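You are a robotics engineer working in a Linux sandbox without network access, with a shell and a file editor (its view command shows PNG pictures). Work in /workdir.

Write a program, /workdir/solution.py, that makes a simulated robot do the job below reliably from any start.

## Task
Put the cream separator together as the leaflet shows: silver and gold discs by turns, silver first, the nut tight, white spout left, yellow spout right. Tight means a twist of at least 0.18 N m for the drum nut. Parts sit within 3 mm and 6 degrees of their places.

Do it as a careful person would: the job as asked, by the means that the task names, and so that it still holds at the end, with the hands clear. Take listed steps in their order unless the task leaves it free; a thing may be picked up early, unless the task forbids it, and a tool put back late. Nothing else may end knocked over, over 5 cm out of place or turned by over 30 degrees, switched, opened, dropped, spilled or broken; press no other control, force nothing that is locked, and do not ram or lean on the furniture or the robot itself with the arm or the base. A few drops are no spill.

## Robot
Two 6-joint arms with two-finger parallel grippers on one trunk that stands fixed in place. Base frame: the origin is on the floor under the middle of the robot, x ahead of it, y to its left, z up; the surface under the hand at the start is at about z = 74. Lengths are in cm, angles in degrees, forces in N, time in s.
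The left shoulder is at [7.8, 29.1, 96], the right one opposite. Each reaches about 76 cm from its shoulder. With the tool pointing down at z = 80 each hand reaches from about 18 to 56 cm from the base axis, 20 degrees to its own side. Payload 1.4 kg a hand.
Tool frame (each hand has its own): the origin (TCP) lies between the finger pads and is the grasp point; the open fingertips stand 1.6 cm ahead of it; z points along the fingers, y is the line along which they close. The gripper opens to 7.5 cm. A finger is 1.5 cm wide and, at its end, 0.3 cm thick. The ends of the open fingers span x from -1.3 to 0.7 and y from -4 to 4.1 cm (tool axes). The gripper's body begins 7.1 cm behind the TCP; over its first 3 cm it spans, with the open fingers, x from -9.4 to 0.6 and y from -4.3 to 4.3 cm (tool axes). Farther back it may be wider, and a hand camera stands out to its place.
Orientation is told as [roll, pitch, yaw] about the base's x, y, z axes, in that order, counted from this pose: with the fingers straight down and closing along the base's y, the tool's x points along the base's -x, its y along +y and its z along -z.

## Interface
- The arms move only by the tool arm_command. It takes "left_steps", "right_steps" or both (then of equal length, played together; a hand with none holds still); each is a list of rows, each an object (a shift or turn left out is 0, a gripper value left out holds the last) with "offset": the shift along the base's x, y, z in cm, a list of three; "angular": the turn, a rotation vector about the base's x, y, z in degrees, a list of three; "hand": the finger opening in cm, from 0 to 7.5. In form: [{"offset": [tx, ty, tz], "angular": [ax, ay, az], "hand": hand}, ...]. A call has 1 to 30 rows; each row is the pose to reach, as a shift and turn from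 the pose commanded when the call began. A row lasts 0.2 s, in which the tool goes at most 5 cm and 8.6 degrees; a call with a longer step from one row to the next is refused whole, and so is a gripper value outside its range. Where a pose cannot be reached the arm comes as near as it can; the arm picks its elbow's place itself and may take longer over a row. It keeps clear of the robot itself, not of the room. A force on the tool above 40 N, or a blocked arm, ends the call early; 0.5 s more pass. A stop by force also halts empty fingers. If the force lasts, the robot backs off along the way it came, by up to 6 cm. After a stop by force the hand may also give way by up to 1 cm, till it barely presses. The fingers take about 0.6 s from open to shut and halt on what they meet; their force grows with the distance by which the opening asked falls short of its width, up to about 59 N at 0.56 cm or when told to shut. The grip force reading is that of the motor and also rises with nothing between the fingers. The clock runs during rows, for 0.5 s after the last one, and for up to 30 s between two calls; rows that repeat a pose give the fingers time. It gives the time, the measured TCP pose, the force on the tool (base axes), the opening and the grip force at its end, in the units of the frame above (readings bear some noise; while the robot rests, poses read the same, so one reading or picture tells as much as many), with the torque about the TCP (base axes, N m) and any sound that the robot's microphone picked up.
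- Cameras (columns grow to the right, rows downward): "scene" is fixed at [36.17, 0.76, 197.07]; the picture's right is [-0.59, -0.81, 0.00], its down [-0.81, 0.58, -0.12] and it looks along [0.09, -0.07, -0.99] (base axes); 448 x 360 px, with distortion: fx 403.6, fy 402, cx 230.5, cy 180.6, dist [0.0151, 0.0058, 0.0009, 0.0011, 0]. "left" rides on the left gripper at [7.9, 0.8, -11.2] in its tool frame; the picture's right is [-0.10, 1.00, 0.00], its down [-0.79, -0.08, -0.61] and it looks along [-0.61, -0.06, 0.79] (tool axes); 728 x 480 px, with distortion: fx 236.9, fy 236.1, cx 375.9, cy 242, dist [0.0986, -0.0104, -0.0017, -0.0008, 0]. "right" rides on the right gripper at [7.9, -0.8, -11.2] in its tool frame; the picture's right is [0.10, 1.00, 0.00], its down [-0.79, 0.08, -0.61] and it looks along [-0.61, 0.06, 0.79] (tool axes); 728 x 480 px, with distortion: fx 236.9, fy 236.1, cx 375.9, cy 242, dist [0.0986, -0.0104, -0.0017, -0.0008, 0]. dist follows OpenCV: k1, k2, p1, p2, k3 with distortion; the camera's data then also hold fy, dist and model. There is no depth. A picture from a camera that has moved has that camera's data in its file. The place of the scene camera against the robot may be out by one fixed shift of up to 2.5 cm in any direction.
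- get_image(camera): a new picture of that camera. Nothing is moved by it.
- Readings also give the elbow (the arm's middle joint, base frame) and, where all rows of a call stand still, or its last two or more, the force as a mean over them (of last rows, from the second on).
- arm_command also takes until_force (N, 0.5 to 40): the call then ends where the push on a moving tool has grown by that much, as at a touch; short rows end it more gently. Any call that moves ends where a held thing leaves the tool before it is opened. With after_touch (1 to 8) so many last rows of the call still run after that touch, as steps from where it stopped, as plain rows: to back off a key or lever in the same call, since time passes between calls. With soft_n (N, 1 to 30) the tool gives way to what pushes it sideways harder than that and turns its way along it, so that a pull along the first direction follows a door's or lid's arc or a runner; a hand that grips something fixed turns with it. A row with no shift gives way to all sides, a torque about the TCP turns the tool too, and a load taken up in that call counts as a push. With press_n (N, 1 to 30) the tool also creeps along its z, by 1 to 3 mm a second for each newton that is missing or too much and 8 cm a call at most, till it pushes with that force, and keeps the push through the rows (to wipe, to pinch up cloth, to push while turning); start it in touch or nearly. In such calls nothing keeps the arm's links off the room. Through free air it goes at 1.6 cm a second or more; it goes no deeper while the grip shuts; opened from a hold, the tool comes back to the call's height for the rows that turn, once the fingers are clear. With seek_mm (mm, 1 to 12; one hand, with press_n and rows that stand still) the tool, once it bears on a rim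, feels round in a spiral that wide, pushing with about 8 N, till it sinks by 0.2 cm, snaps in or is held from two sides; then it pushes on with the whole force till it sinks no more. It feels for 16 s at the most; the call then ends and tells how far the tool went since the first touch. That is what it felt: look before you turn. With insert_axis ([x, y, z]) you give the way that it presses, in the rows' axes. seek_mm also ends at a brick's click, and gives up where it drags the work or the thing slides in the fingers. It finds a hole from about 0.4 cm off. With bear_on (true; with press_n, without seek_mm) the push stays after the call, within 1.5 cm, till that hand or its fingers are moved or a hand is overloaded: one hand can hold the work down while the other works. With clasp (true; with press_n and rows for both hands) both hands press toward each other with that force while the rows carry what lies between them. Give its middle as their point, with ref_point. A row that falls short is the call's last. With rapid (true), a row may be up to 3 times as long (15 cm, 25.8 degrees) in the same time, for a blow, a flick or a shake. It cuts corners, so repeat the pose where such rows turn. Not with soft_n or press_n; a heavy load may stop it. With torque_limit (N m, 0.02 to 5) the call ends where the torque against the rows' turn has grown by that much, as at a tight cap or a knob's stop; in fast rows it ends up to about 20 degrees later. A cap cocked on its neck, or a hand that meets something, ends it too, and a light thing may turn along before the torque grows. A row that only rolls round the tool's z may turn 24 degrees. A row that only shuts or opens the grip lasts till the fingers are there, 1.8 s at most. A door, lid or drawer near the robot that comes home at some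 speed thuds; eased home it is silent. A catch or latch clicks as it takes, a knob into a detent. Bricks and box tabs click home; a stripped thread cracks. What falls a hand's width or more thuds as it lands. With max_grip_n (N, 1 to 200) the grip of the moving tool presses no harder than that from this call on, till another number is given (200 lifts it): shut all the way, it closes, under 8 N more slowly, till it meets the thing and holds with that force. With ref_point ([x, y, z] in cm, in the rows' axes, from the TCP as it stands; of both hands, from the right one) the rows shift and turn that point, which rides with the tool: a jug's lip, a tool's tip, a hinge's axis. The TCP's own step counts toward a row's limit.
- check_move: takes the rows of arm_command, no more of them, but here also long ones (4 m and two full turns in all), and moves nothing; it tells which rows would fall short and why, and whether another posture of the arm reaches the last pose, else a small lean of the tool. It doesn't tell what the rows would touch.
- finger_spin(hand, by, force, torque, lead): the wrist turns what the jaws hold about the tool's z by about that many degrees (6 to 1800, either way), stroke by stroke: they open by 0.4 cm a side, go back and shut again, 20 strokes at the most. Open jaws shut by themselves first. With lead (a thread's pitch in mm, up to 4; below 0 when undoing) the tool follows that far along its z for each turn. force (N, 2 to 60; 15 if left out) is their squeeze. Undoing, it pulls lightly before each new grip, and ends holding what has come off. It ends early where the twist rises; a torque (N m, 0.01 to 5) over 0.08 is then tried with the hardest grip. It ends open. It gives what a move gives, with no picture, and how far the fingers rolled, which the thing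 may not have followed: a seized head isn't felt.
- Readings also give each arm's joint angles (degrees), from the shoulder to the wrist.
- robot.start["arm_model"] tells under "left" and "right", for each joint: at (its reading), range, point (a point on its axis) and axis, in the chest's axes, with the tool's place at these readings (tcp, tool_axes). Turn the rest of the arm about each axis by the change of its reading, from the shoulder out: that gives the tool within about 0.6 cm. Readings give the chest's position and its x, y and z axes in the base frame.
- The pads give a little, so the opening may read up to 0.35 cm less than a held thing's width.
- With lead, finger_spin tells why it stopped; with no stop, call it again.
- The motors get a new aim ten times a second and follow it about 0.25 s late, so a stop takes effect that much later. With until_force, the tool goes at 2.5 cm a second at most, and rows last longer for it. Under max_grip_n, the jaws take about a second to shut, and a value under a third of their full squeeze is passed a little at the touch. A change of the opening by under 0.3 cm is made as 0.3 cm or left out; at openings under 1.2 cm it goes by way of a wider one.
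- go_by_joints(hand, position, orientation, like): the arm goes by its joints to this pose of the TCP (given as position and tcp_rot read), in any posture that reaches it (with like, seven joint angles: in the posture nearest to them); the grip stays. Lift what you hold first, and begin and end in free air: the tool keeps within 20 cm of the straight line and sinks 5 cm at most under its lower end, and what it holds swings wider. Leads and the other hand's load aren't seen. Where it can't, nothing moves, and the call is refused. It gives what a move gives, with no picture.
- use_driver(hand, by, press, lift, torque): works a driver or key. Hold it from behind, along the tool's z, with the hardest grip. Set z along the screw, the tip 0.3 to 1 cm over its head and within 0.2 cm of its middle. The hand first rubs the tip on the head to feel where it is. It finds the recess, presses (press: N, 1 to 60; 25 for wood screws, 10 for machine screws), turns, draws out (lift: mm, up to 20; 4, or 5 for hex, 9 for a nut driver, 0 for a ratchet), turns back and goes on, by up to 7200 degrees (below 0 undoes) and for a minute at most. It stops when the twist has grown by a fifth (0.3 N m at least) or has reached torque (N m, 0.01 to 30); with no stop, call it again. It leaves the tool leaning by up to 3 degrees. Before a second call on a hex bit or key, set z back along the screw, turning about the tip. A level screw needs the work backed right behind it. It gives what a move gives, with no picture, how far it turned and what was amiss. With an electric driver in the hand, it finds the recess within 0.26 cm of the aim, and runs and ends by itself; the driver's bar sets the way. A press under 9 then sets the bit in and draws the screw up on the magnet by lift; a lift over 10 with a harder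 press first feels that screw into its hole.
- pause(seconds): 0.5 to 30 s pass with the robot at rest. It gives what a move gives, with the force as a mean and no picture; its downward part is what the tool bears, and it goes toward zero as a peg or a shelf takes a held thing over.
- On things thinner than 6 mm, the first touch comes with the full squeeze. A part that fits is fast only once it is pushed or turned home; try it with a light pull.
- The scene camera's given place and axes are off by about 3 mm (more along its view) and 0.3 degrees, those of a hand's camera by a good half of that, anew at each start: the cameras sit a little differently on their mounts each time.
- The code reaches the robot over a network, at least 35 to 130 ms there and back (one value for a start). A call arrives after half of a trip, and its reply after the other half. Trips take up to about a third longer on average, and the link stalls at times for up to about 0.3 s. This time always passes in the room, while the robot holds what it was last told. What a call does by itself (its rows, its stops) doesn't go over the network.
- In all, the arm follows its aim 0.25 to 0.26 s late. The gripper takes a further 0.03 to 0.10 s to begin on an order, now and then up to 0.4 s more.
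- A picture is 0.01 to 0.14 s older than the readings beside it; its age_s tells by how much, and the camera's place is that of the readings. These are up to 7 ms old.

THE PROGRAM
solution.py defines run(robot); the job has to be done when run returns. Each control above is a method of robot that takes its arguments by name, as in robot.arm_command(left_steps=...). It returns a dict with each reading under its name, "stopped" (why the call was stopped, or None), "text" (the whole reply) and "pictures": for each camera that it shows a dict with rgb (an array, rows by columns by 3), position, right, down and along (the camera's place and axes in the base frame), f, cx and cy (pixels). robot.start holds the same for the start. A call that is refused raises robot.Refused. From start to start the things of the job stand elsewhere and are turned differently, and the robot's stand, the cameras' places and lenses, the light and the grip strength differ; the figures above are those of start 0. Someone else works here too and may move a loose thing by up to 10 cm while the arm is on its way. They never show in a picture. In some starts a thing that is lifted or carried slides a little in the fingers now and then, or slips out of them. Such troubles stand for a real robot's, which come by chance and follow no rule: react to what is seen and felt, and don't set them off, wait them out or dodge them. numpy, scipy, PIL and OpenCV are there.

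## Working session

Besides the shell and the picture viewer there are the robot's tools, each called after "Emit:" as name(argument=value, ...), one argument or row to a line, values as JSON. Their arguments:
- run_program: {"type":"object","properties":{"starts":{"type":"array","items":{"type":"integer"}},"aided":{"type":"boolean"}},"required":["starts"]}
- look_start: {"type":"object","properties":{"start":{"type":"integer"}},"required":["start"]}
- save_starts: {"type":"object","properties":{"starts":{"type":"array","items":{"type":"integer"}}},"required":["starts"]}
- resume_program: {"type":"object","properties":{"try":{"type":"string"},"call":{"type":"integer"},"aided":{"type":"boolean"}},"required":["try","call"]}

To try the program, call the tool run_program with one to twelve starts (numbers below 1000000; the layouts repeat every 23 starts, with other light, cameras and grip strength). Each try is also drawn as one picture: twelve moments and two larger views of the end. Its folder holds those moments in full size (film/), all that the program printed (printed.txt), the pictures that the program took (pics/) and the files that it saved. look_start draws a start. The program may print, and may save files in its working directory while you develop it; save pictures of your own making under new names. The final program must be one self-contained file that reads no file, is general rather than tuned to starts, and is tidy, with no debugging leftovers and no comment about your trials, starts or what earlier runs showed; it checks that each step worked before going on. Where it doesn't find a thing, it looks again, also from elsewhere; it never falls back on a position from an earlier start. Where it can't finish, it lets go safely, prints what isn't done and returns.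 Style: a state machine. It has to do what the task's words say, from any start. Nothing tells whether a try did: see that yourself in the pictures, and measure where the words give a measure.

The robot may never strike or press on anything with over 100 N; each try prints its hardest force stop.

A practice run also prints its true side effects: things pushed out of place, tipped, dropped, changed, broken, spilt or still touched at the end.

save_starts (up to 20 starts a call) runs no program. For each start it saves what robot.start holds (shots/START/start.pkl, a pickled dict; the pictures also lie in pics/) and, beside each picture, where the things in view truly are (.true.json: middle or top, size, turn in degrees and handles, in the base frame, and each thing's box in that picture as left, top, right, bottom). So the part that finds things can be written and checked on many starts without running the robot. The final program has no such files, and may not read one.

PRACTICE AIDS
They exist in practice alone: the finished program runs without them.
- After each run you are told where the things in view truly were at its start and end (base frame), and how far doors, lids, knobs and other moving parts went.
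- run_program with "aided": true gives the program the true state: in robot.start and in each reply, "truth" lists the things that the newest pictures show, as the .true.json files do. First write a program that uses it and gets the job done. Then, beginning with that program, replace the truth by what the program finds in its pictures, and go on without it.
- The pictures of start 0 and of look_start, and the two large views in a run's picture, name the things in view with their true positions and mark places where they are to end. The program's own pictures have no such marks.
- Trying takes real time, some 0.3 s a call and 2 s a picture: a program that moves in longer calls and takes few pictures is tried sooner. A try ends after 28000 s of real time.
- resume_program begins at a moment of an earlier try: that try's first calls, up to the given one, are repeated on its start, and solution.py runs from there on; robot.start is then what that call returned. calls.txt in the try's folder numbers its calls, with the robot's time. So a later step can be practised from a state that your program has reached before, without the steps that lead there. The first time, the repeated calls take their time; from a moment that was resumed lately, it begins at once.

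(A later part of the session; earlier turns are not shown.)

```bash
cd /workdir; sed -n 274,296p src/60_job.py; cat tmp/cases.py; cat tmp/t17.py; cat tmp/t18.py; cat tmp/t16.py; ls runs | grep 062; cat dev/rec.py
```

```text
                with suppress(NoWay):
                    self.travel(arm, plan_vantage(arm, np.array(points), self.bodies(), *place, TALLEST, self.bodies()), 3)
                    yield arm.look()

    def regain(self, thing, pose):
        """Measures a part that was found again, and returns the next state; it may have fallen onto its seat."""
        self.lost.remove(thing)
        if thing is not self.stand:
            self.loose.append(thing)
        self.relocate(thing, Pose(pose.p, turn_onto(thing.pose.axis, pose.axis) @ thing.pose.R))
        arms = sorted(self.arms, key=lambda arm: arm is not self.nearest_arm(thing))
        if not any(self.measure(arm, thing, spread(0.5, 0.5, 2, 2), 0.8) for arm in arms):
            raise self.lose(thing, "doesn't show from nearby")
        self.step = STEPS[len(self.stack) - 1]
        seat = self.stand.pose(UP * self.step.seat)
        if thing.kind != self.step.kind or np.linalg.norm(thing.pose.p - seat) > 0.6:
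            return self.choose
        thing.pose = Pose(seat, turn_onto(thing.pose.axis, UP) @ thing.pose.R)
        self.stack.append(self.loose.pop())
        return self.check

    def choose(self):
        """Decides what comes next, and how the part is to be gripped."""
import sys;sys.path.insert(0,'/workdir/dev')
from lib import *
import re
def cases(batch,starts=None):
    for run in sorted(glob.glob('/workdir/runs/%s_*'%batch)):
        if starts and run[-3:] not in starts: continue
        L=open(run+'/log.txt').read().split('\n');d=None
        for j,l in enumerate(L):
            m=re.match(r'(\d+) STATE search (\d+) pic (\d+)',l)
            if not m: continue
            d=d or pickle.load(open(run+'/data.pkl','rb'))
            n,i=int(m[1]),int(m[3])
            job=load_ck(os.path.basename(run),n)
            V=[]
            for p in d['pics'][i:i+4]:
                v=View(p['pic'],p['cam'],p['opening']);v.pose=Pose(*p['pose']);V.append(v)
            yield run[-3:],n,i,job,V,(L[j+1] if 'refound' in L[j+1] else '')
exec(open('/workdir/tmp/cases.py').read())
seen=set();out=[]
for s,n,i,job,V,ref in cases('060',sys.argv[1].split(',')):
    t=job.lost[0];known=job.things()
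    key=(s,len(job.stack),t.kind)
    if key in seen and not ref: continue
    seen.add(key)
    t0=time.process_time()
    area=[(m-16,m+16) for m in t.pose.p[:2]]
    P=[(confirm(V,f,known),f) for ways in (standing,lying,on_its_head) for f in find(V,t.kind,known,ways(t.kind),area)]
    t1=time.process_time()
    F=find_askew(V,t.kind,known,[np.r_[t.pose.p[:2],TABLE+1.6]],(9,9,1.6))
    F.sort(key=lambda f:-f[0]);P.sort(key=lambda f:-f[0])
    print(s,n,t.kind,t.pose.p,'cpu %.0f %.0f'%(t1-t0,time.process_time()-t1))
    last=[]
    for tag,L in(('P',P),('A',F)):
      for sc,f in L:
        if sc<0.4 or tag=='A' and any(np.linalg.norm(f.pose.p-o.pose.p)<.5 and angle_between(f.pose.axis,o.pose.axis)<8 for o in last): continue
        if tag=='A': last.append(f)
        print('  ',tag,'%.2f'%sc,f.pose.p,f.pose.axis,'low %.2f'%f.lowest,['%s %.2f'%(o.kind,confirm(V,o,known)) for o in known if o.overlaps(*f.body)],flush=True)
exec(open('/workdir/tmp/cases.py').read())
for s,n,i,job,V,ref in cases('060',['183','185']):
    if (s,n) not in(('183',419),('185',267)): continue
    t=job.lost.pop(0)
    t.pose=Pose({'183':(58.04,2.18,75.7),'185':(47.58,46.9,76.55)}[s],turn(np.pi*level(0)));job.loose.append(t)
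    print([x.p for x in job.free_spots(t)])
    t0=time.time();ok=job.plan_tip(t);print(s,ok,time.time()-t0)
    if ok:
        arm,_,g=job.plan;st=job.step
        tool=t.pose*g;print(arm.hand,'drop',st.drop,'spot',job.axis.p,'pick axis',tool.axis,np.degrees(arm.solve(tool)),'posture',st.posture.axis)
        sc,tn=plan_setting(arm,st,g.inverse(),job.axis,job.bodies(t))
        tool=job.axis*Pose(UP*st.drop,spin(tn))*st.posture*g;print(sc,tool.p,tool.axis,np.degrees(arm.solve(tool)))
exec(open('/workdir/tmp/cases.py').read())
want=set(sys.argv[1].split(','))
ims=[]
for s,n,i,job,V,ref in cases('060',{w[:3] for w in want}):
    if '%s:%d'%(s,n) not in want: continue
    t=job.lost[0];known=job.things()
    t0=time.process_time()
    near=np.linalg.norm((t.pose.p-job.stand.pose.p)[:2])<9
    F=find_askew(V,t.kind,known,[np.r_[t.pose.p[:2],TABLE+1.6]],(9,9,1.6))
    t1=time.process_time()
    if near:
        top=job.stack[-1].pose.p[2]+job.stack[-1].shape.height
        F+=find_askew(V,t.kind,known,[np.r_[job.stand.pose.p[:2],(TABLE+10+top)/2]],(4,4,(top-TABLE-10)/2))
    F.sort(key=lambda f:-f[0])
    print(s,n,t.kind,t.pose.p,'stand',job.stand.pose.p,'cpu %.0f %.0f'%(t1-t0,time.process_time()-t1),ref)
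    for sc,f in F[:5]: print('   %.2f'%sc,f.pose.p,f.pose.axis,'low %.2f'%f.lowest,[o.kind for o in known if o.overlaps(*f.body)])
    f=F[0][1]
    for v in V:
        tr=Trace(v,f.shape,f.pose,2,hiders_of(v,f.pose,known))
        ims.append(label(aimed(v,f.pose(f.shape.middle),max(f.shape.extent*1.6,6),280,[tr.points]),'%s %.2f'%(s,F[0][0])))
sheet(ims,4)
062_start191
062_start192
062_start193
062_start194
062_start195
062_start196
062_start197
062_start198


import pickle, time, os, sys, glob, traceback, types
np.set_printoptions(suppress=True, linewidth=200, precision=2)
LOG=open('log.txt','w')
def note(*a,level=0):
    s=' '.join('%.2f'%x if isinstance(x,float) else str(x) for x in a)
    LOG.write('%d %s\n'%(len(REC.log)+REC.base,s));LOG.flush()
    if level==0: print(s)
RAW=open('rgb.bin','wb')
class Kept:
    def __init__(s,a): s.at=RAW.tell();s.shape=a.shape;RAW.write(np.ascontiguousarray(a).tobytes());RAW.flush()
    def __reduce__(s): return np.memmap,(os.path.abspath('rgb.bin'),'uint8','r',s.at,s.shape)
class Rec:
    """dev only: records calls and pictures"""
    def __init__(s, robot):
        s.r=robot; s.start=robot.start; s.Refused=robot.Refused; s.log=[]; s.pics=[]; s.last=robot.start; s.base=0; s.drop=None
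    def __getattr__(s, name):
        def f(**k):
            drop=name=='arm_command' and s.drop
            if drop:
                s.drop=None;key=[a for a in k if a.endswith('steps')][0];row,wide=drop
                k[key]=k[key][:row+2]
                for x in k[key][row:]: x['hand']=wide
            r=getattr(s.r,name)(**k)
            if drop and not r.get('stopped'): r['stopped']='practice drop in row %d'%row
            if 'left_position' in r: s.last=r
            s.log.append((name,k,{a:b for a,b in r.items() if a!='pictures'}))
            if name=='get_image': s.pics.append(dict(cam=k['camera'],pic=dict(r['pictures'][k['camera']],rgb=Kept(r['pictures'][k['camera']]['rgb'])),truth=r.get('truth'),call=len(s.log)+s.base,read={a:b for a,b in s.last.items() if a not in('pictures','truth')}))
            return r
        return f
    def save(s, **more):
        pickle.dump(dict(log=s.log,pics=s.pics,start=s.start,**more),open('data.pkl','wb'))
class Pk(pickle.Pickler):
    def persistent_id(s,o):
        if o is REC: return 'robot'
        if isinstance(o,type) and o.__name__ in CLASSES: return 'c:'+o.__name__
        if isinstance(o,Shape):
            for k,v in SHAPES.items():
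                if v is o: return 's:'+k
            for k,v in HOLDERS.items():
                if v is o: return 'h:'+k
class Upk(pickle.Unpickler):
    def persistent_load(s,i):
        return REC if i=='robot' else globals()[i[2:]] if i[0]=='c' else (SHAPES if i[0]=='s' else HOLDERS)[i[2:]]
CLASSES=('Job','Arm','Thing','Pose','View','Floor','Fit','Trace','Sighting','Step','Pinch')
_look=Arm.look
def look(self):
    v=_look(self);p=REC.pics[-1];p.update(pose=(v.pose.p,v.pose.R),tool=(self.pose.p,self.pose.R),opening=self.opening,state=JOB.state.__name__,n=len(JOB.stack),
        things=[(t.kind,t.pose.p,t.pose.R) for t in JOB.things()],held=self.load and (self.load.kind,self.hold.p,self.hold.R));v.index=len(REC.pics)-1
    return v
Arm.look=look
_fit=Fit.__init__
def fitinit(self,view,group,*a,**k):
    _fit(self,view,group,*a,**k)
    if hasattr(view,'index') and JOB.state.__name__!='survey': REC.pics[view.index].setdefault('fits',[]).append((round(self.match,2),np.vstack([t.pixels for t in self.traces]).astype(np.float32)))
Fit.__init__=fitinit
_send=Arm.send
LAG=[]
INJECT=None;LATE=None;SEEN=set();RNG=None
def send(self,path,*a,**k):
    global RNG
    if INJECT and self.load and JOB.state.__name__=='carry' and JOB.step.bases and len(path)>10 and len(JOB.stack) not in SEEN:
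        SEEN.add(len(JOB.stack));RNG=RNG or np.random.default_rng(int(abs(sum(REC.start['left_position']))*1000+abs(sum(REC.start['left_joint angles']))*10))
        if RNG.random()<INJECT(self.load.kind):
            row=int(np.clip(RNG.lognormal(np.log(6),0.65),1,min(len(path),30)-2))
            REC.drop=(row,float(min(7.5,PINCHES[self.load.kind].width+1.5)));note('DROP',self.load.kind,'row',row,'of',len(path),level=1)
    if LATE and self.load and JOB.step.bases and (len(JOB.stack),'late') not in SEEN:
        row=LATE(JOB,len(path))
        if row is not None:
            SEEN.add((len(JOB.stack),'late'));REC.drop=(row,float(min(7.5,PINCHES[self.load.kind].width+1.5)));note('DROP',self.load.kind,JOB.state.__name__,'row',row,'of',len(path))
    r=_send(self,path,*a,**k)
    if self.load and not r and JOB.state.__name__ in('carry','line_up'):
        tool,pts,ax=self.chain(self.q);LAG.append((self.load.kind,np.cross(ax,(tool*self.hold)(self.load.shape.middle)-pts)[:,2]/100/STIFFNESS,self.sent-self.q))
    return r
Arm.send=send
CK=('choose','recover');RESUME=None;STOP=None;HOOK=None
def run(robot):
    global REC,JOB
    REC=Rec(robot)
    if RESUME:
        opts=[(Upk(open(glob.glob('/workdir/runs/%s*/ck_%d.pkl'%r)[0],'rb')).load(),r[1]) for r in (RESUME if isinstance(RESUME,list) else [RESUME])]
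        JOB,REC.base=min(opts,key=lambda o:sum(np.linalg.norm(a.chain(a.q)[0].p-robot.start[a.hand+'_position']) for a in o[0].arms));del opts
    else: JOB=Job(REC)
    job=JOB
    if HOOK: HOOK(job)
    _set=Job.__setattr__
    def setter(self,k,v):
        _set(self,k,v)
        if k=='state' and v:
            n=len(REC.log)+REC.base
            if v.__name__ in CK: Pk(open('ck_%d.pkl'%n,'wb')).dump(self)
            note('STATE',v.__name__,len(self.stack),'pic',len(REC.pics),level=1)
            if STOP and STOP(self): _set(self,k,None)
    Job.__setattr__=setter
    try: job.run()
    except Exception: print(traceback.format_exc()[-900:])
    REC.save(lag=LAG);print('calls',len(REC.log),'pics',len(REC.pics),'cpu %.0f'%time.process_time(),'MB',__import__('resource').getrusage(0).ru_maxrss//1024)
```

```bash
cd /workdir; for s in 192 193 194 196 198; do echo == $s; grep -v "STATE\|  low\|  held\|  stack\|  in hand\|  lined\|  miss\|  seen\|  at grip\|  width\|  top\|  stroke\|  nut\|  tighten" runs/062_start$s/log.txt | tail -22 | cut -c1-200; done; cat dev/lib.py
```

```text
== 192
185 lowered foot [ 0.04  0.07 -0.09] proud -0.03 lean 0.9 [-0.2  0.9 11.4]
189 placed foot [-0.02 -0.01 -0.03] lean 0.2 off -0.0
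189 pick silver left [47.   33.49 76.07] tilt 25.00 
219 placed silver [ 0.04 -0.01  0.01] lean 0.2 off 0.0
219 pick gold left [38.05 42.02 76.18] tilt 25.00 
248 placed gold [-0.02  0.06  0.01] lean 0.8 off 0.0
248 pick silver left [55.92 24.97 75.95] tilt 25.00 
274 placed silver [ 0.02 -0.    0.01] lean 0.6 off 0.0
274 pick gold left [47.21 24.75 76.09] tilt 25.00 
299 placed gold [0.03 0.01 0.02] lean 0.6 off 0.0
299 pick silver left [55.51 42.43 75.96] tilt 25.00 
325 placed silver [0.02 0.   0.02] lean 0.6 off 0.0
325 pick gold left [46.78 42.23 76.06] tilt 25.00 
351 placed gold [-0.01 -0.04  0.01] lean 0.4 off 0.0
351 pick silver left [64.08 23.56 75.8 ] tilt 30.00 
376 placed silver [-0.02 -0.04 -0.01] lean 0.2 off 0.0
376 STAGE gold [51.84 29.81 74.8 ]
376 pick gold left [55.73 33.7  75.91] tilt 50.00 ASIDE
407 refound gold [51.73 25.82 76.44] [-0.   -0.02 -1.  ] from [51.98 30.63 77.6 ] m 0.74
429 refound gold [52.2  28.74 76.35] [ 0.01 -0.01 -1.  ] from [51.73 25.82 76.44] m 0.73
443 refound gold [52.11 28.86 76.55] [-0.01 -0.02 -1.  ] from [52.   28.78 76.47] m 0.75
457 refound gold [52.18 28.81 76.39] [ 0.  0. -1.] from [52.01 28.79 76.51] m 0.75
== 193
199 refound foot [32.39 -7.91 84.49] [ 0.   -0.01  1.  ] from [33.06 -8.66 93.54] m 0.80
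204 placed foot [ 0.02 -0.13 -0.04] lean 1.0 off 1.7
204 pick silver left [40.76 32.9  76.11] tilt 25.00 
232 placed silver [-0.04 -0.    0.01] lean 0.4 off 0.0
232 pick gold left [31.87 41.51 76.17] tilt 20.00 
259 placed gold [-0.02 -0.02 -0.02] lean 0.5 off 0.0
259 pick silver left [49.64 24.3  76.08] tilt 15.00 
286 placed silver [ 0.02 -0.   -0.02] lean 0.7 off 0.0
286 pick gold left [40.9  24.17 76.12] tilt 20.00 
312 placed gold [ 0.04 -0.01 -0.06] lean 0.8 off 0.0
312 pick silver left [49.38 41.78 76.1 ] tilt 15.00 
338 placed silver [ 0.04 -0.03 -0.01] lean 0.6 off 0.0
338 pick gold left [40.63 41.65 76.13] tilt 15.00 
365 placed gold [-0.01 -0.    0.03] lean 0.7 off 0.0
365 pick silver left [57.77 22.84 76.06] tilt 20.00 
392 placed silver [ 0.02  0.02 -0.03] lean 0.3 off 0.0
392 STAGE gold [45.61 29.15 74.8 ]
392 pick gold left [49.5  33.04 76.07] tilt 50.00 ASIDE
422 refound gold [45.35 25.9  76.51] [ 0.01 -0.01 -1.  ] from [45.76 29.97 77.6 ] m 0.76
436 refound gold [45.34 25.95 76.62] [ 0. -0. -1.] from [45.14 25.96 76.62] m 0.74
450 refound gold [45.31 25.87 76.55] [ 0.01 -0.   -1.  ] from [45.13 25.91 76.59] m 0.75
464 refound gold [45.33 25.89 76.53] [ 0.01  0.   -1.  ] from [45.11 25.93 76.61] m 0.76
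== 194
231 placed foot [ 0.05 -0.01 -0.06] lean 0.3 off -0.0
231 pick silver left [41.63 41.8  76.12] tilt 25.00 
260 placed silver [ 0.02 -0.04 -0.03] lean 1.1 off 0.0
260 pick gold left [33.04 50.74 76.23] tilt 20.00 
273 DROP gold carry row 27 of 42
285 refound gold [47.9  11.86 73.86] [0.01 0.   1.  ] from [46.78  9.22 96.  ] m 0.77
289 pick gold left [41.43 33.05 76.07] tilt 20.00 
318 placed gold [-0.01 -0.01  0.04] lean 0.4 off 0.0
318 pick silver left [50.18 32.86 76.  ] tilt 15.00 
345 placed silver [-0.06  0.03 -0.01] lean 0.9 off 0.0
345 pick gold left [41.82 50.56 76.13] tilt 15.00 
371 placed gold [-0.06 -0.02  0.  ] lean 0.8 off 0.0
371 pick silver left [50.58 50.36 76.05] tilt 15.00 
397 placed silver [-0.03 -0.04 -0.05] lean 1.0 off 0.0
397 pick gold left [50.37 41.6  76.03] tilt 15.00 
423 placed gold [-0.05 -0.02 -0.02] lean 0.9 off 0.0
423 pick silver left [58.28 31.07 75.9 ] tilt 15.00 
450 placed silver [-0.03 -0.05 -0.06] lean 1.1 off 0.0
450 pick gold left [47.73 11.95 74.01] tilt 20.00 
491 refound gold [33.8  -6.92 86.74] [-0.68  0.25 -0.69] from [34.58 -7.38 89.65] m 0.44
517 refound gold [33.58 -6.8  86.24] [ 0.63 -0.26  0.73] from [33.8  -6.92 86.74] m 0.44
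521 pick gold right [33.7  -6.92 86.18] tilt 25.00 
== 196
256 pick gold left [46.23 27.87 76.11] tilt 25.00 
281 placed gold [0.01 0.06 0.02] lean 0.5 off 0.0
281 pick silver left [53.91 45.78 76.08] tilt 25.00 
307 placed silver [0.03 0.04 0.05] lean 0.8 off 0.0
307 pick gold left [45.22 45.28 76.15] tilt 25.00 
333 placed gold [ 0.04  0.02 -0.02] lean 0.7 off 0.0
333 pick silver left [63.12 27.26 75.93] tilt 30.00 
358 placed silver [-0.01  0.06 -0.  ] lean 0.1 off 0.0
358 pick gold left [54.42 37.09 76.02] tilt 25.00 
383 placed gold [ 0.    0.06 -0.01] lean 0.6 off 0.0
383 pick silver left [63.65 18.27 75.9 ] tilt 35.00 
409 placed silver [ 0.02  0.07 -0.04] lean 0.2 off 0.0
409 pick neck left [32.84 24.98 74.94] tilt 25.00 
437   felt -0.09
438 lowered neck [ 0.07 -0.    0.08] proud 0.09 lean 0.2 [-0.2  0.9  8.3]
442 placed neck [0.05 0.01 0.02] lean 1.3 off 0.0
442 pick hood left [52.66 17.6  74.7 ] tilt 30.00 
471   felt -0.16
472 lowered hood [ 0.02 -0.05 -0.01] proud 0.00 lean 0.2 [-2.2  3.8 12.3]
476 placed hood [ 0.01 -0.    0.02] lean 0.3 off 0.0
476 pick nut left [37.59 38.32 74.87] tilt 25.00 
487 DROP nut carry row 27 of 31
== 198
618 refound nut [43.44 23.52 74.78] [0.04 0.03 1.  ] from [ 34.24  -5.54 100.84] m 0.72
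623 pick nut left [43.44 23.51 74.85] tilt 20.00 
641   seek 0.39 [-0.07  0.12 19.11]
646 placed nut [0.1  0.02 0.01] lean 0.4 off 0.0
646 turning right 4 99.90 -20.10
793 tight 18 strokes, free 0.05, twist 0.44, h 18.20
794 pick float right [ 36.81 -19.86  74.89] tilt 25.00 ASIDE
819   felt -0.32
826 pick white right [ 34.79 -47.85  75.02] tilt 25.00 
855   felt 0.22
856 lowered white [0.12 0.08 0.19] proud 0.20 lean 0.1 [-0.5 -0.7  0.1]
858 lowered white [0.15 0.12 0.14] proud 0.17 lean 0.3 [ 0.1  0.6 -0.9]
860 lowered white [-0.04 -0.09  0.18] proud 0.19 lean 0.2 [ 1.3  1.3 -0.3]
864 placed white [-0.06 -0.08 -0.05] lean 0.5 off 0.2
866 placed white [-0.07 -0.07 -0.05] lean 0.4 off 0.3
866 pick yellow right [ 50.33 -23.24  74.79] tilt 15.00 
892   felt 0.03
893 lowered yellow [0.07 0.06 0.01] proud 0.03 lean 0.2 [-0.5 -0.4 -0.1]
897 placed yellow [ 0.06  0.03 -0.04] lean 0.3 off 0.4
899 placed yellow [ 0.07 -0.   -0.13] lean 0.8 off -0.1
899 pick chamber right [ 66.87 -28.04  74.68] tilt 40.00 
910 DROP chamber carry row 23 of 30
import pickle,json,sys,glob,time,os
for f in sorted(glob.glob('/workdir/src/*.py')): exec(compile(open(f).read(),f,'exec'))
np.set_printoptions(suppress=True,linewidth=200,precision=2)
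_vi=View.__init__
def _vinit(s,p,*a): _vi(s,p,*a);s.rgb=p["rgb"]
View.__init__=_vinit
NAMES={'cream separator stand':'stand','drum foot':'foot','silver cone disc':'silver','gold cone disc':'gold','blue neck disc':'neck','drum hood':'hood','white milk spout':'white','yellow cream spout':'yellow','float chamber':'chamber'}
def conv(t):
    k=NAMES[t['name']];p=np.array(t['centre'],float);p[2]=t['foot_top_z'][0];y=t['yaw']
    if k=='white': y+=180
    if k=='stand': y+=90
    if k in('white','yellow'): p-=3.85*level(y)
    if k=='stand': p-=3.0*level(y)
    return [k,Pose(p,spin(y)),t]
def truth(s):
    T={}
    for c in ['scene','left','right']:
        for t in json.load(open(f'/workdir/shots/{s}/pics/000_{c}.true.json'))['things']: T[tuple(t['centre'])]=t
    return [conv(t) for t in T.values()]
def loadviews(run):
    d=pickle.load(open(run+'/data.pkl','rb'));V=[]
    for p in d['pics']:
        h=p['cam'];v=View(p['pic'],h if h!='scene' else None,p['read'].get(h+'_grip_width'));v.hand=h;v.read=p['read'];v.given=v.pose;V.append(v)
    return V,d
def aimed(v,X,rad,S,traces=(),gam=0.7):
    C=v.pose.p;d=np.array(X)-C;D=np.linalg.norm(d);z=d/D
    x=unit(np.cross(z,UP));y=np.cross(z,x)
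    g=(np.arange(S)-S/2+.5)/(S/2)*rad/D;a,b=np.meshgrid(g,g)
    m=v.project(C+z+a[...,None]*x+b[...,None]*y).astype(np.float32)
    im=cv2.remap(v.rgb[:,:,::-1].copy(),m,None,cv2.INTER_CUBIC);im=(255*(im/255.)**gam).astype(np.uint8)
    for P in traces:
        c=(P-C)@np.array([x,y,z]).T;uv=c[:,:2]/c[:,2:]*D/rad*S/2+S/2-.5
        for u in uv: cv2.circle(im,(int(u[0]*8),int(u[1]*8)),7,(255,0,255),-1,cv2.LINE_AA,3)
    return im
def sheet(ims,cols=4,name='/workdir/tmp/a.png'):
    ims=list(ims);cols=min(cols,len(ims))
    while len(ims)%cols: ims.append(ims[0]*0)
    cv2.imwrite(name,np.vstack([np.hstack(ims[i:i+cols]) for i in range(0,len(ims),cols)]))
def label(im,t): cv2.putText(im,str(t),(4,16),0,0.5,(0,255,0),2);return im
def replay(run,n=None):
    d=pickle.load(open(run+'/data.pkl','rb'))
    class R: start=d['start']
    arms={h:Arm(R,h) for h in('left','right')};V=[]
    for p in d['pics'][:n]:
        if p['cam']=='scene': V.append(View(p['pic']));continue
        a=arms[p['cam']];R.get_image=staticmethod(lambda camera:{'pictures':{camera:p['pic']}});a.opening=p['read'][a.hand+'_grip_width'];a.q=a.joints(a.read_pose(p['read']));V.append(a.look());V[-1].read=p['read'];V[-1].truth=p['truth']
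    return list(arms.values()),V,d
_src=open('/workdir/src/40_survey.py').read()
_c=_src[_src.index('def calibrate'):_src.index('def refit')].replace('def calibrate','def anchored').replace("            add(columns_of[thing], np.eye(6)","""            if hasattr(thing,'true'):
                off[:2]=(thing.pose.p-thing.true.p)[:2];firm[:2]=.06**-2
                if thing.kind not in('gold','silver','hood','stand','foot'): firm[:3]=[10,10,1]
            elif thing.kind in('bowl','plug'): firm[2]=1
            add(columns_of[thing], np.eye(6)""")
exec(_c)
def attach(T,G):
    for t in T:
        g=min([g for g in G if g[0]==t.kind],key=lambda g:np.linalg.norm(g[1].p-t.pose.p),default=None)
        if g and np.linalg.norm(g[1].p-t.pose.p)<3 and angle_between(UP,t.pose.axis)<3: t.true=g[1]
def geofit(items,shape,fixed=(),blur=1.,free=0.):
    # items (view,pose,hiders); ties equal coordinates; per-item free shift with sd `free`
    pr=shape.profile;idx={};M=np.array([[idx.setdefault(('r',r),len(idx)),idx.setdefault(('z',z),len(idx))] for r,z,w in pr]);keys=list(idx);n=len(keys)
    H=np.diag([1e8 if k[1]==0 or k in fixed else 100. for k in keys]);g=np.zeros(n);ms=[]
    for v,P,hd in items:
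        t=Trace(v,shape,P,2.5*blur+.5,hd)
        if len(t.weights)<15: continue
        ms.append(t.hits()/t.weights.sum())
        G=np.zeros((len(t.weights),n));i0=np.floor(t.places).astype(int);u=t.places-i0;i1=(i0+1)%len(M)
        rad=unit(P.inverse()(t.points)*[1,1,0])@P.R.T;jr=(rad*t.slope).sum(1);jz=t.slope@P.axis;ar=np.arange(len(u))
        for ii,ww in((i0,1-u),(i1,u)): np.add.at(G,(ar,M[ii,0]),ww*jr);np.add.at(G,(ar,M[ii,1]),ww*jz)
        m,w=t.pull(np.zeros(len(u)),blur);w=w/np.maximum(t.weights,.05)*(t.weights>0)/blur**2;J=np.c_[G,t.slope];A=J.T@(J*w[:,None]);b=J.T@(w*m)
        K=A[:n,n:]@np.linalg.inv(A[n:,n:]+np.eye(3)/max(free,1e-4)**2);H+=A[:n,:n]-K@A[n:,:n];g+=b[:n]-K@b[n:]
    x=np.linalg.solve(H,g);pr=pr.copy();pr[:,:2]+=x[M];return Shape(pr,shape.colour),np.mean(ms)
def evidence(items,shape,px=45,pad=.5,zmin=-.7):
    r=np.arange(0.2,shape.radius+pad,1/px);z=np.arange(shape.height+pad,zmin,-1/px);r,z=np.meshgrid(r,z)
    acc=np.zeros(r.shape);cnt=np.zeros(r.shape)+3
    for v,P,*_ in items:
        gx,gy=(cv2.Sobel(v.tone,cv2.CV_32F,*d,scale=1.5/8) for d in((1,0),(0,1)))
        T=np.dstack([(gx*gx).sum(2),(gx*gy).sum(2),(gy*gy).sum(2)])/((v.tone[...,0]+.3)**2)[...,None]
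        wv=(15/np.linalg.norm(v.pose.p-P.p))**2
        for a in np.random.rand()+np.arange(0,6.28,.2):
            c,s=np.cos(a),np.sin(a);X=P(np.dstack([r*c,r*s,z])[::3,::3]);uv=v.project(X)
            t=v.project(X+P.R@[-.02*s,.02*c,0])-uv;t/=np.linalg.norm(t,axis=2,keepdims=True)+1e-9
            ok=v.sees(uv)
            if ok.mean()<.8: continue
            big=lambda m:cv2.warpAffine(m.astype(np.float32),np.array([[3,0,0],[0,3,0.]]),r.shape[::-1],borderMode=cv2.BORDER_REPLICATE)
            uv=big(uv);t=big(t);S=v.lookup(T,uv)
            gn=S[...,0]*t[...,1]**2-2*S[...,1]*t[...,0]*t[...,1]+S[...,2]*t[...,0]**2
            e=np.minimum(np.sqrt(np.maximum(2*gn-S[...,0]-S[...,2],0)),.25);ok=big(ok)
            acc+=wv*e*ok;cnt+=wv*ok
    e=(acc/cnt).astype(np.float32);e=e-0.7*cv2.GaussianBlur(e,(0,0),px/5);im=cv2.cvtColor((255*np.clip(e/e.max(),0,1)**.8).astype(np.uint8),cv2.COLOR_GRAY2BGR)
    f=lambda a,b:(int(round((a-.2)*px)),int(round((shape.height+pad-b)*px)))
    for a in np.arange(1,shape.radius+pad):
        for b in np.arange(0,shape.height+pad): cv2.circle(im,f(a,b),1,(0,200,0),-1)
    for a,b,w in shape.profile: cv2.circle(im,f(a,b),2,(255,0,255) if w else (255,128,0),-1)
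    return im
def padcat(ims):
    H=max(i.shape[0] for i in ims);return np.hstack([np.pad(i,((H-i.shape[0],0),(0,4),(0,0)),constant_values=60) for i in ims])
def rows(R,name='/workdir/tmp/a.png'):
    W=max(r.shape[1] for r in R);cv2.imwrite(name,np.vstack([np.pad(r,((0,0),(0,W-r.shape[1]),(0,0))) for r in R]))
def strip(V):
    for v in V:
        v.__dict__.pop('grain',None)
NAMES.update({'drum nut':'nut','red float':'float','milk tank':'bowl','milk stopper':'plug'})
def tthings(T):
    T=T['things'] if isinstance(T,dict) else T
    return [t for t in T or [] if t['name'] in NAMES]
def tbase(t,axis=UP):
    k=NAMES[t['name']];y=t['yaw']+{'white':180,'stand':90}.get(k,0);R=turn_onto(UP,axis)@spin(y)
    c=np.array(t['centre'],float)
    if t['tilt']==0: c[2]=(c[2]+np.mean(t['foot_top_z'])*2)/3
    return k,Pose(c-R@[{'white':3.85,'yellow':3.85,'stand':3.0}.get(k,0),0,t['size'][2]/2],R)
def closeups(*a): return list(stream(*a))
def stream(runs,states=None):
    for r in runs:
      for f in sorted(glob.glob(f'/workdir/runs/{r}*/data.pkl')):
        d=pickle.load(open(f,'rb'))
        for i,p in enumerate(d['pics']):
            if 'pose' not in p or p['state']=='survey' or (states and p['state'] not in states): continue
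            v=View(p['pic'],p['cam'],p['opening']);v.pose=Pose(*p['pose']);v.p=p;v.name=f.split('/')[3][:3]+f.split('/')[3][9:]+':%d'%i;yield v
def load_ck(run,n):
    class U(pickle.Unpickler):
        def persistent_load(s,i): return None if i=='robot' else globals()[i[2:]] if i[0]=='c' else (SHAPES if i[0]=='s' else HOLDERS)[i[2:]]
    return U(open(glob.glob(f'/workdir/runs/{run}*/ck_{n}.pkl')[0],'rb')).load()
def note(*a,level=0): print(*['%.2f'%x if isinstance(x,float) else x for x in a])
```

```bash
cd /workdir; awk '$1>=450' runs/062_start194/log.txt | cut -c1-180 | head -90; cat runs/062_start194/printed.txt | tail -20
```

```text
450   stack [-0.31 -0.31  0.26] lean 1.0 m 0.75 w 380 [0.02 0.02 0.03]
450   top m 0.72 w 76
450 placed silver [-0.03 -0.05 -0.06] lean 1.1 off 0.0
450 STATE choose 9 pic 103
450 STATE pick 9 pic 103
450 pick gold left [47.73 11.95 74.01] tilt 20.00 
454   seen gold [ 0.05 -0.05 -0.06] m 0.79 lean 1.1
456   seen gold [-0.05 -0.12 -0.02] m 0.74 lean 1.3
457   at grip [0.03 0.06 0.04] None
459   width 5.47
462   held m 0.71 w 125 shown 0.94
462   in hand [0.14 0.06 0.07] [ 0.69 -0.41 -0.89] o 5.43
462 STATE carry 9 pic 106
465 STATE line_up 9 pic 106
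466   held m 0.75 w 125 shown 0.94
466   in hand [ 0.03 -0.   -0.08] [ 0.39 -0.14 -0.29] o 5.43
466   stack [-0.11 -0.05  0.2 ] lean 1.0 m 0.74 w 298 [0.03 0.04 0.04]
466   lined [-0.19 -0.23 -0.35] lean 0.19
467 STATE lower 9 pic 107
468   low 19.41 [-0.02  0.13 19.44] [ 1.2 -1.2  0.5]
469   low 18.32 [ 0.05  0.07 18.3 ] [-0.2 -1.9  0.3]
470   low 17.23 [ 0.04 -0.04 17.33] [ 0.2  0.  -0.1]
471   low 16.14 [ 0.06 -0.07 16.17] [-0.1  0.3  0.4]
472 STATE recover 9 pic 107
475 STATE choose 9 pic 107
475 STATE search 9 pic 107
491 refound gold [33.8  -6.92 86.74] [-0.68  0.25 -0.69] from [34.58 -7.38 89.65] m 0.44
500 STATE recover 9 pic 118
502 STATE choose 9 pic 118
502 STATE search 9 pic 118
517 refound gold [33.58 -6.8  86.24] [ 0.63 -0.26  0.73] from [33.8  -6.92 86.74] m 0.44
521 STATE choose 9 pic 127
521 STATE pick 9 pic 127
521 pick gold right [33.7  -6.92 86.18] tilt 25.00 
525 STATE recover 9 pic 128
527 STATE choose 9 pic 128
527 STATE search 9 pic 128
594 STATE recover 9 pic 160
596 STATE choose 9 pic 160
596 STATE search 9 pic 160
661 STATE recover 9 pic 191
stand at [34.47 -7.14 74.2 ] 0.72 goal [34. -7.] strokes 6
DROP gold carry row 27 of 42
carry: the left arm was stopped on its way: practice drop in row 27
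refound gold [47.9  11.86 73.86] [0.01 0.   1.  ] from [46.78  9.22 96.  ] m 0.77
lower: the left arm was stopped: stopped in row 3 (left hand): the held thing left the tool; the commanded pose is now the measured one
refound gold [33.8  -6.92 86.74] [-0.68  0.25 -0.69] from [34.58 -7.38 89.65] m 0.44
search: the gold doesn't show from nearby
refound gold [33.58 -6.8  86.24] [ 0.63 -0.26  0.73] from [33.8  -6.92 86.74] m 0.44
pick: the gold isn't where it was
search: the gold wasn't found
search: the gold wasn't found
calls 661 pics 191 cpu 528 MB 310
```

```bash
cd /workdir; cat src/30_arm.py; sed -n 255,277p src/60_job.py
```

```text
# ---------------------------------------------------------------- the arms

STIFFNESS = np.degrees([5, 5, 5, 0.5, 0.27, 0.17])    # N m per radian
PLAY = np.radians([0.03, 0.25, 0.14, 0.5, 0.46, 0.5])    # how far friction keeps each joint behind its command ...
GRIND = np.radians([0, 0, 0, 0.15, 0.1, 0])              # ... and how much farther for each N m that it bears
SAG = np.radians([0, 0, 0, 0.2, 0.3, 0])                 # how far it gives for each N m of the arm's own weight
MARGINS = np.radians([[5, 5], [5, 5], [44, 5], [3, 3], [12, 12], [4, 4]])
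BORNE = np.array([[10], [8], [5], [8]]) * (np.arange(6) <= [[1], [2], [3], [5]])    # N of each link that each joint bears
DRIFT = np.radians(1.0)     # how far a joint's error can follow the posture in one row
FINGER_LINES = [[(0.49, 4.12, 1.53), (0.54, 4.53, -1.02), (0.54, 5.69, -3.82)],
                [(-0.56, 3.81, 1.63), (-2.17, 3.89, 0.24), (-3.76, 4.06, -1.12)]]
FINGERS = Shape(POINT, lines=[
    (np.multiply(a, (1, side, 1)), np.multiply(b, (1, side, 1)), 1.0)
    for line in FINGER_LINES for a, b in zip(line, line[1:]) for side in (-1, 1)])
# Balls (x, z, radius) that make up a finger, and (x, y, z, radius) for the rest of the hand, in tool axes.
FINGER_BALLS = np.array([(0.55, 1.45, .15), (-0.3, 1.45, .15), (0.5, 0.5, .25), (-1.3, 0.5, .25), (0.3, -0.7, .4), (-1.3, -0.7, .4),
                         (-2.7, -0.8, .4), (0, -2.2, .65), (-2, -2.2, .65), (-4.1, -2.3, .65), (-0.3, -4, 1), (-2.4, -4, 1),
                         (-4.5, -4, 1), (-6.6, -4.3, 1), (-0.5, -6, 1.2), (-3, -6, 1.2), (-5.6, -6, 1.2), (-8.4, -5.4, 1.2)])
HAND_BALLS = np.array([(x, y, -8.6, 1.7) for x in (-1, -4.4, -7.8) for y in (-3.3, 0, 3.3)]
                      + [(-4.4, 0, -12, 3.3), (-4.4, 0, -16.7, 3.6), (1.5, 0, -12.2, 0.9), (4, 0, -12.2, 0.9),
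                         (6.2, 0, -12.2, 1.1), (8.6, 0, -12.1, 2.3)])


def placed(balls, pose):
    return np.c_[pose(balls[:, :3]), balls[:, 3]]


def jacobian(tool, points, axes):
    """The tool's shift and turn per turn of each joint."""
    return np.vstack([np.cross(axes, tool.p - points).T, axes.T])


def turn_between(a, b, axis):
    """The angle about an axis from one vector to another."""
    return np.arctan2(axis @ cross(a, b), a @ b - (a @ axis) * (b @ axis))


class Arm:
    """One arm: its kinematics, how the true hand differs from the readings, and its motions."""

    def __init__(self, robot, hand):
        self.robot, self.hand = robot, hand
        self.side = 1 if hand == "left" else -1
        start, model = robot.start, robot.start["arm_model"][hand]
        chest = Pose(start["chest position"], squared_up(start["chest axes"]))
        used = [i for i, (low, high) in enumerate(model["range"]) if high > low]
        self.home = np.radians(model["at"])[used]
        self.limits = np.radians(model["range"])[used] + MARGINS * [1, -1]
        self.points = chest(np.array(model["point"])[used])
        self.axes = unit(np.array(model["axis"])[used]) @ chest.R.T
        self.home_tool = chest * Pose(model["tcp"], squared_up(model["tool_axes"]))
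        self.wrist = self.points[5] + self.axes[5] * ((self.points[4] - self.points[5]) @ self.axes[5])
        self.offsets, self.flex, self.shift = np.zeros(6), np.zeros(6), np.zeros(3)
        self.q = self.sent = self.joints(self.read_pose(start))
        self.adrift = False     # whether the commanded pose is in doubt
        self.opening, self.squeeze = start[hand + "_grip_width"], 0.0
        self.force, self.torque = np.zeros(3), np.zeros(3)
        self.lens = View(start["pictures"][hand], hand, 7.5)
        self.mount = self.read_pose(start).inverse() * self.lens.pose
        self.lens.pose = Pose()
        self.load = self.hold = None    # the thing in the hand, and its pose in tool axes

    # ---- kinematics

    def chain(self, q):
        """The tool's pose, and each joint's point and axis, at some joint angles."""
        moved, points, axes = Pose(), [], []
        for point, axis, angle in zip(self.points, self.axes, q - self.home):
            points.append(moved(point))
            axes.append(moved.R @ axis)
            R = turn(axis * angle)
            moved = moved * Pose(point - R @ point, R)
        return moved * self.home_tool, np.array(points), np.array(axes)

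    def joints(self, pose):
        """The joint angles that give a tool pose, or None beyond the arm's length."""
        (p1, p2, p3, p4, _, _), (a1, a2, _, _, a5, a6) = self.points, self.axes
        motion = pose * self.home_tool.inverse()
        d1 = turn_between(self.wrist - p1, motion(self.wrist) - p1, a1)
        back = turn(-a1 * d1)
        R = back @ motion.R
        sense = np.sign(a2 @ cross(a5, a6))
        d5 = np.arcsin(np.clip(sense * a2 @ R @ a6, -1, 1)) - np.arcsin(sense * a2 @ a6)
        pitch = turn_between(turn(a5 * d5) @ a6, R @ a6, a2)
        d6 = turn_between(a5, (turn(a2 * pitch) @ turn(a5 * d5)).T @ R @ a5, a6)
        reach = back @ (motion(self.wrist) - p1) + p1 - turn(a2 * pitch) @ (self.wrist - p4) - p2
        upper, fore = p3 - p2, p4 - p3
        bend = (reach @ reach - upper @ upper - fore @ fore) / (2 * np.sqrt((upper @ upper) * (fore @ fore)))
        if abs(bend) > 1:
            return None
        bent = turn_between(upper, fore, a2)
        d3 = np.sign(bent) * np.arccos(bend) - bent
        d2 = turn_between(upper + turn(a2 * d3) @ fore, reach, a2)
        return wrap(self.home + [d1, d2, d3, pitch - d2 - d3, d5, d6], 2 * np.pi)

    @staticmethod
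    def weight_torques(tool, points, axes):
        """About how hard the arm's own weight turns each joint (N m)."""
        centres = np.array([(points[1] + points[2]) / 2, (points[2] + points[3]) / 2, points[4], tool((-4.4, 0, -9))])
        levers = centres[:, None] - points
        return (BORNE * (levers[..., 0] * axes[:, 1] - levers[..., 1] * axes[:, 0])).sum(0) / 100

    def errors(self, q):
        """How far the joints truly are from some readings: by their zeros, their flex and a shift of the tool."""
        chain = self.chain(q)
        return self.offsets + self.flex * self.weight_torques(*chain) + np.linalg.solve(jacobian(*chain), np.r_[self.shift, 0, 0, 0])

    def true_chain(self, q):
        return self.chain(q + self.errors(q))

    def pose_at(self, q):
        return self.true_chain(q)[0]

    @property
    def pose(self):
        return self.pose_at(self.q)

    def solve(self, pose, slack=0.0):
        """The readings at which the tool truly has a pose, or None if it can't get there."""
        true = q = self.joints(pose)
        for _ in range(8):
            if true is None or self.room(q) < -20:
                return None
            q, last = true - self.errors(np.clip(q, *(self.limits + [-0.05, 0.05]).T)), q
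            if abs(q - last).max() < 0.002:
                break
        return q if self.room(q) > -slack else None

    def room(self, q):
        """Degrees to the nearest joint limit."""
        return np.degrees(min((q - self.limits[:, 0]).min(), (self.limits[:, 1] - q).min()))

    def outward(self, point):
        return heading(np.asarray(point) - self.points[0])

    def balls(self, q, opening=None, loaded=True):
        """Centres and radii of balls that cover the fingers, the hand, the wrist, the forearm and the load."""
        tool, points, axes = self.true_chain(q)
        x, z, r = FINGER_BALLS.T
        half = (self.opening if opening is None else opening) / 2
        hand = [np.c_[x, side * (half + r), z, r] for side in (-1, 1)] + [HAND_BALLS + [0, 0, 0, 0.5]]
        if loaded and self.load:
            hand.append(placed(self.load.shape.balls, self.hold))
        motor = points[4] + 0.9 * axes[4] * ((self.points[4] - self.wrist) @ self.axes[4])
        links = np.vstack([np.linspace(points[2], points[3], 5), points[4], motor])
        return np.vstack([placed(np.vstack(hand), tool), np.c_[links, np.full(7, 4.0)]])

    # ---- motion

    def read_pose(self, reply):
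        R = Rotation.from_euler("xyz", reply[self.hand + "_tcp_rot"], degrees=True).as_matrix()
        return Pose(reply[self.hand + "_position"], R @ TOOL_DOWN)

    def read(self, reply):
        """Takes in a reply. Returns why its call ended short, or None."""
        self.q = self.joints(self.read_pose(reply))
        self.opening, self.squeeze = reply[self.hand + "_grip_width"], reply[self.hand + "_gripper_force"]
        self.force, self.torque = np.array(reply[self.hand + "_ft_force"]), np.array(reply[self.hand + "_torque"])
        stopped = reply.get("stopped") or next((key for key in reply if "out of reach" in key), None)
        if stopped:
            self.sent, self.adrift = self.q, True
        return stopped

    def take_up(self):
        """In free air: commands the pose outright. Rows count from the last command, and their small errors add up."""
        pose = self.chain(self.sent)[0]
        angles = Rotation.from_matrix(pose.R @ TOOL_DOWN).as_euler("xyz", degrees=True)
        with suppress(self.robot.Refused):
            reply = self.robot.go_by_joints(hand=self.hand, position=pose.p.tolist(), orientation=angles.tolist(),
                                            like=np.insert(np.degrees(self.sent), 2, 0).tolist())
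            self.adrift = False
            self.read(reply)

    def send(self, path, opening=None, hold=0, **options):
        """Plays a path of commanded joint angles. Returns why it was stopped, or None."""
        path = list(path) + [path[-1]] * hold
        for first in range(0, len(path), 30):
            origin, rows = self.chain(self.sent)[0], []
            for q in path[first:first + 30]:
                pose = self.chain(q)[0]
                rows.append({"offset": (pose.p - origin.p).tolist(), "angular": np.degrees(turn_vector(pose.R @ origin.R.T)).tolist()})
                if opening is not None:
                    rows[-1]["hand"] = float(opening)
            reply = self.robot.arm_command(**{self.hand + "_steps": rows}, **options)
            self.sent = path[first:first + 30][-1]
            if stopped := self.read(reply):
                return stopped
        return None

    def steps(self, a, b, stride):
        """Joint angles from a (left out) to b, so close that the tool goes a stride (cm) at most in each step."""
        samples = np.linspace(a, b, 2 + int(abs(b - a).max() / 0.15))
        poses, drift = [self.chain(q)[0] for q in samples], abs(np.diff([self.errors(q) for q in samples], axis=0)).max()
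        longest = max(max(np.linalg.norm(p.p - o.p), np.degrees(np.linalg.norm(turn_vector(p.R @ o.R.T))) / 2)
                      for p, o in zip(poses, poses[1:]))
        return list(np.linspace(a, b, int(np.ceil((len(poses) - 1) * max(longest / stride, drift / DRIFT) + 1e-6)) + 1)[1:])

    def follow(self, goals, stride=3.0, pull=np.zeros(6), **options):
        """Goes through some readings. The commands lead by each joint's friction, and by its give under the load and
        under a pull (N and N cm)."""
        path, at = [self.sent], self.q
        for goal in goals:
            tool, points, axes = self.chain(goal)
            torques, own = pull @ jacobian(tool, points, axes) / 100, self.weight_torques(tool, points, axes)
            if self.load:
                torques += np.cross(axes, (tool * self.hold)(self.load.shape.middle) - points)[:, 2] * WEIGHTS.get(self.load.kind, 0) / 100
            friction = (PLAY + GRIND * abs(torques - own)) * np.clip((goal - at) / np.radians(0.15), -1, 1)
            lead = friction + torques / STIFFNESS - SAG * own
            for q in self.steps(at, goal, stride):
                path += self.steps(path[-1], q + lead, 4.0)
            at = goal
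        return self.send(path[1:], **options)

    def line(self, pose, start=None):
        """Readings along the straight way to a pose."""
        start = start or self.pose
        size = max(np.linalg.norm(pose.p - start.p) / 2.5, np.degrees(np.linalg.norm(turn_vector(pose.R @ start.R.T))) / 8)
        goals = [self.solve(start.toward(pose, share), 2.5) for share in np.linspace(0, 1, int(size) + 2)[1:]]
        if any(q is None for q in goals):
            raise NoWay(f"the {self.hand} arm can't reach {np.round(pose.p, 1)}")
        return goals

    def glide(self, pose, stride=1.0, **options):
        return self.follow(self.line(pose), stride, **options)

    def move(self, pose, stride=1.0, **options):
        """Goes straight to a pose, where nothing ought to stop it."""
        stopped = self.glide(pose, stride, **options)
        if stopped:
            raise Trouble(f"the {self.hand} arm was stopped: {stopped}")

    def settle(self, pose, tolerance=0.15, point=(0, 0, 0)):
        """Goes to a pose in free air, and again until a point in tool axes has got there."""
        for _ in range(3):
            self.move(pose, hold=1)
            if np.linalg.norm((self.pose(point) - pose(point)) * [1, 1, 0.5]) < tolerance:
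                return

    def seek(self):
        """Presses down and feels round for a hole. Returns how far the tool sank after it first touched."""
        reply = self.robot.arm_command(**{self.hand + "_steps": [{}, {}]}, press_n=6, seek_mm=5, insert_axis=[0, 0, -1])
        self.read(reply)
        self.sent, self.adrift = self.q, True
        return -reply.get(f"the {self.hand} tool went since the first touch", (0, 0, 0))[2]

    def holds(self):
        """Whether the fingers still press on the load."""
        return self.load is not None and self.squeeze > 4 and self.opening > max(0.1, 0.3 * PINCHES[self.load.kind].width)

    def grip(self, opening, force=200):
        """Opens or shuts the fingers; where a push from the side halts them, they get another go."""
        for _ in range(3):
            if not self.send([self.sent], opening, hold=1, max_grip_n=force):
                return

    def look(self):
        """A picture, with the camera placed as well as the arm knows it."""
        view = View(self.robot.get_image(camera=self.hand)["pictures"][self.hand], self.hand, self.opening)
        view.arm, view.q, view.pose = self, self.q, self.pose * self.mount
        return view

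    def find_fingers(self, views):
        """Sets the camera's place on the hand from the open fingers in some pictures."""
        blend = copy.copy(views[0])
        rows = zip(*(view.tone for view in views))
        blend.tone = np.array([np.percentile(np.minimum(row, 0.6 * FINE), 70, axis=0).astype(np.int16) for row in rows])
        blend.free, blend.pose = np.ones_like(blend.free), self.mount
        fit = Fit(blend, [(FINGERS, Pose())], Pose(), spread(0.25, 0.25, 0.05, 0.05), turned=True, blurs=(4, 3, 2, 1.3, 1, 1))
        if fit.match > 0.5:
            self.mount = fit.pose.inverse() * self.mount
        low, high = STEPS[0].seat, max(t.pose.p[2] + t.shape.height for t in self.stack) - TABLE
        on_table = np.r_[thing.pose.p[:2], TABLE + 1.6], (9, 9, 1.6), 180 if thing.kind in HEADS else 120
        on_stack = self.stand.pose(UP * (low + high) / 2), (4, 4, (high - low) / 2), 105
        return [on_table] + [on_stack] * self.over_stand(thing, 9 + thing.shape.radius)

    def over_stand(self, thing, reach=5.5):
        return bool(np.hypot(*(thing.pose.p - self.stand.pose.p)[:2]) < reach)

    def views_round(self, thing):
        """Pictures of the places round where a thing last was."""
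        if thing.pose.p.any():
            arm, sights = self.nearest_arm(thing), []
            for way in range(0, 360, 90):
                middle = thing.pose.p + 6 * level(way + 30 * sum(self.troubles.values()))
                sights.append(([(*(middle + 8 * level(a))[:2], TRAY) for a in range(0, 360, 30)], 25, (-40, 40)[way // 180], 60))
            for middle, (_, _, half), _ in self.landings(thing)[1:]:
                points = [middle + 5 * level(a) + z * UP for a in range(0, 360, 60) for z in (2 - half, half + thing.shape.height)]
                sights += [(points, 22, swing, 50) for swing in (45, 0, -45)]
            for points, *place in sights:
                with suppress(NoWay):
                    self.travel(arm, plan_vantage(arm, np.array(points), self.bodies(), *place, TALLEST, self.bodies()), 3)
                    yield arm.look()
```

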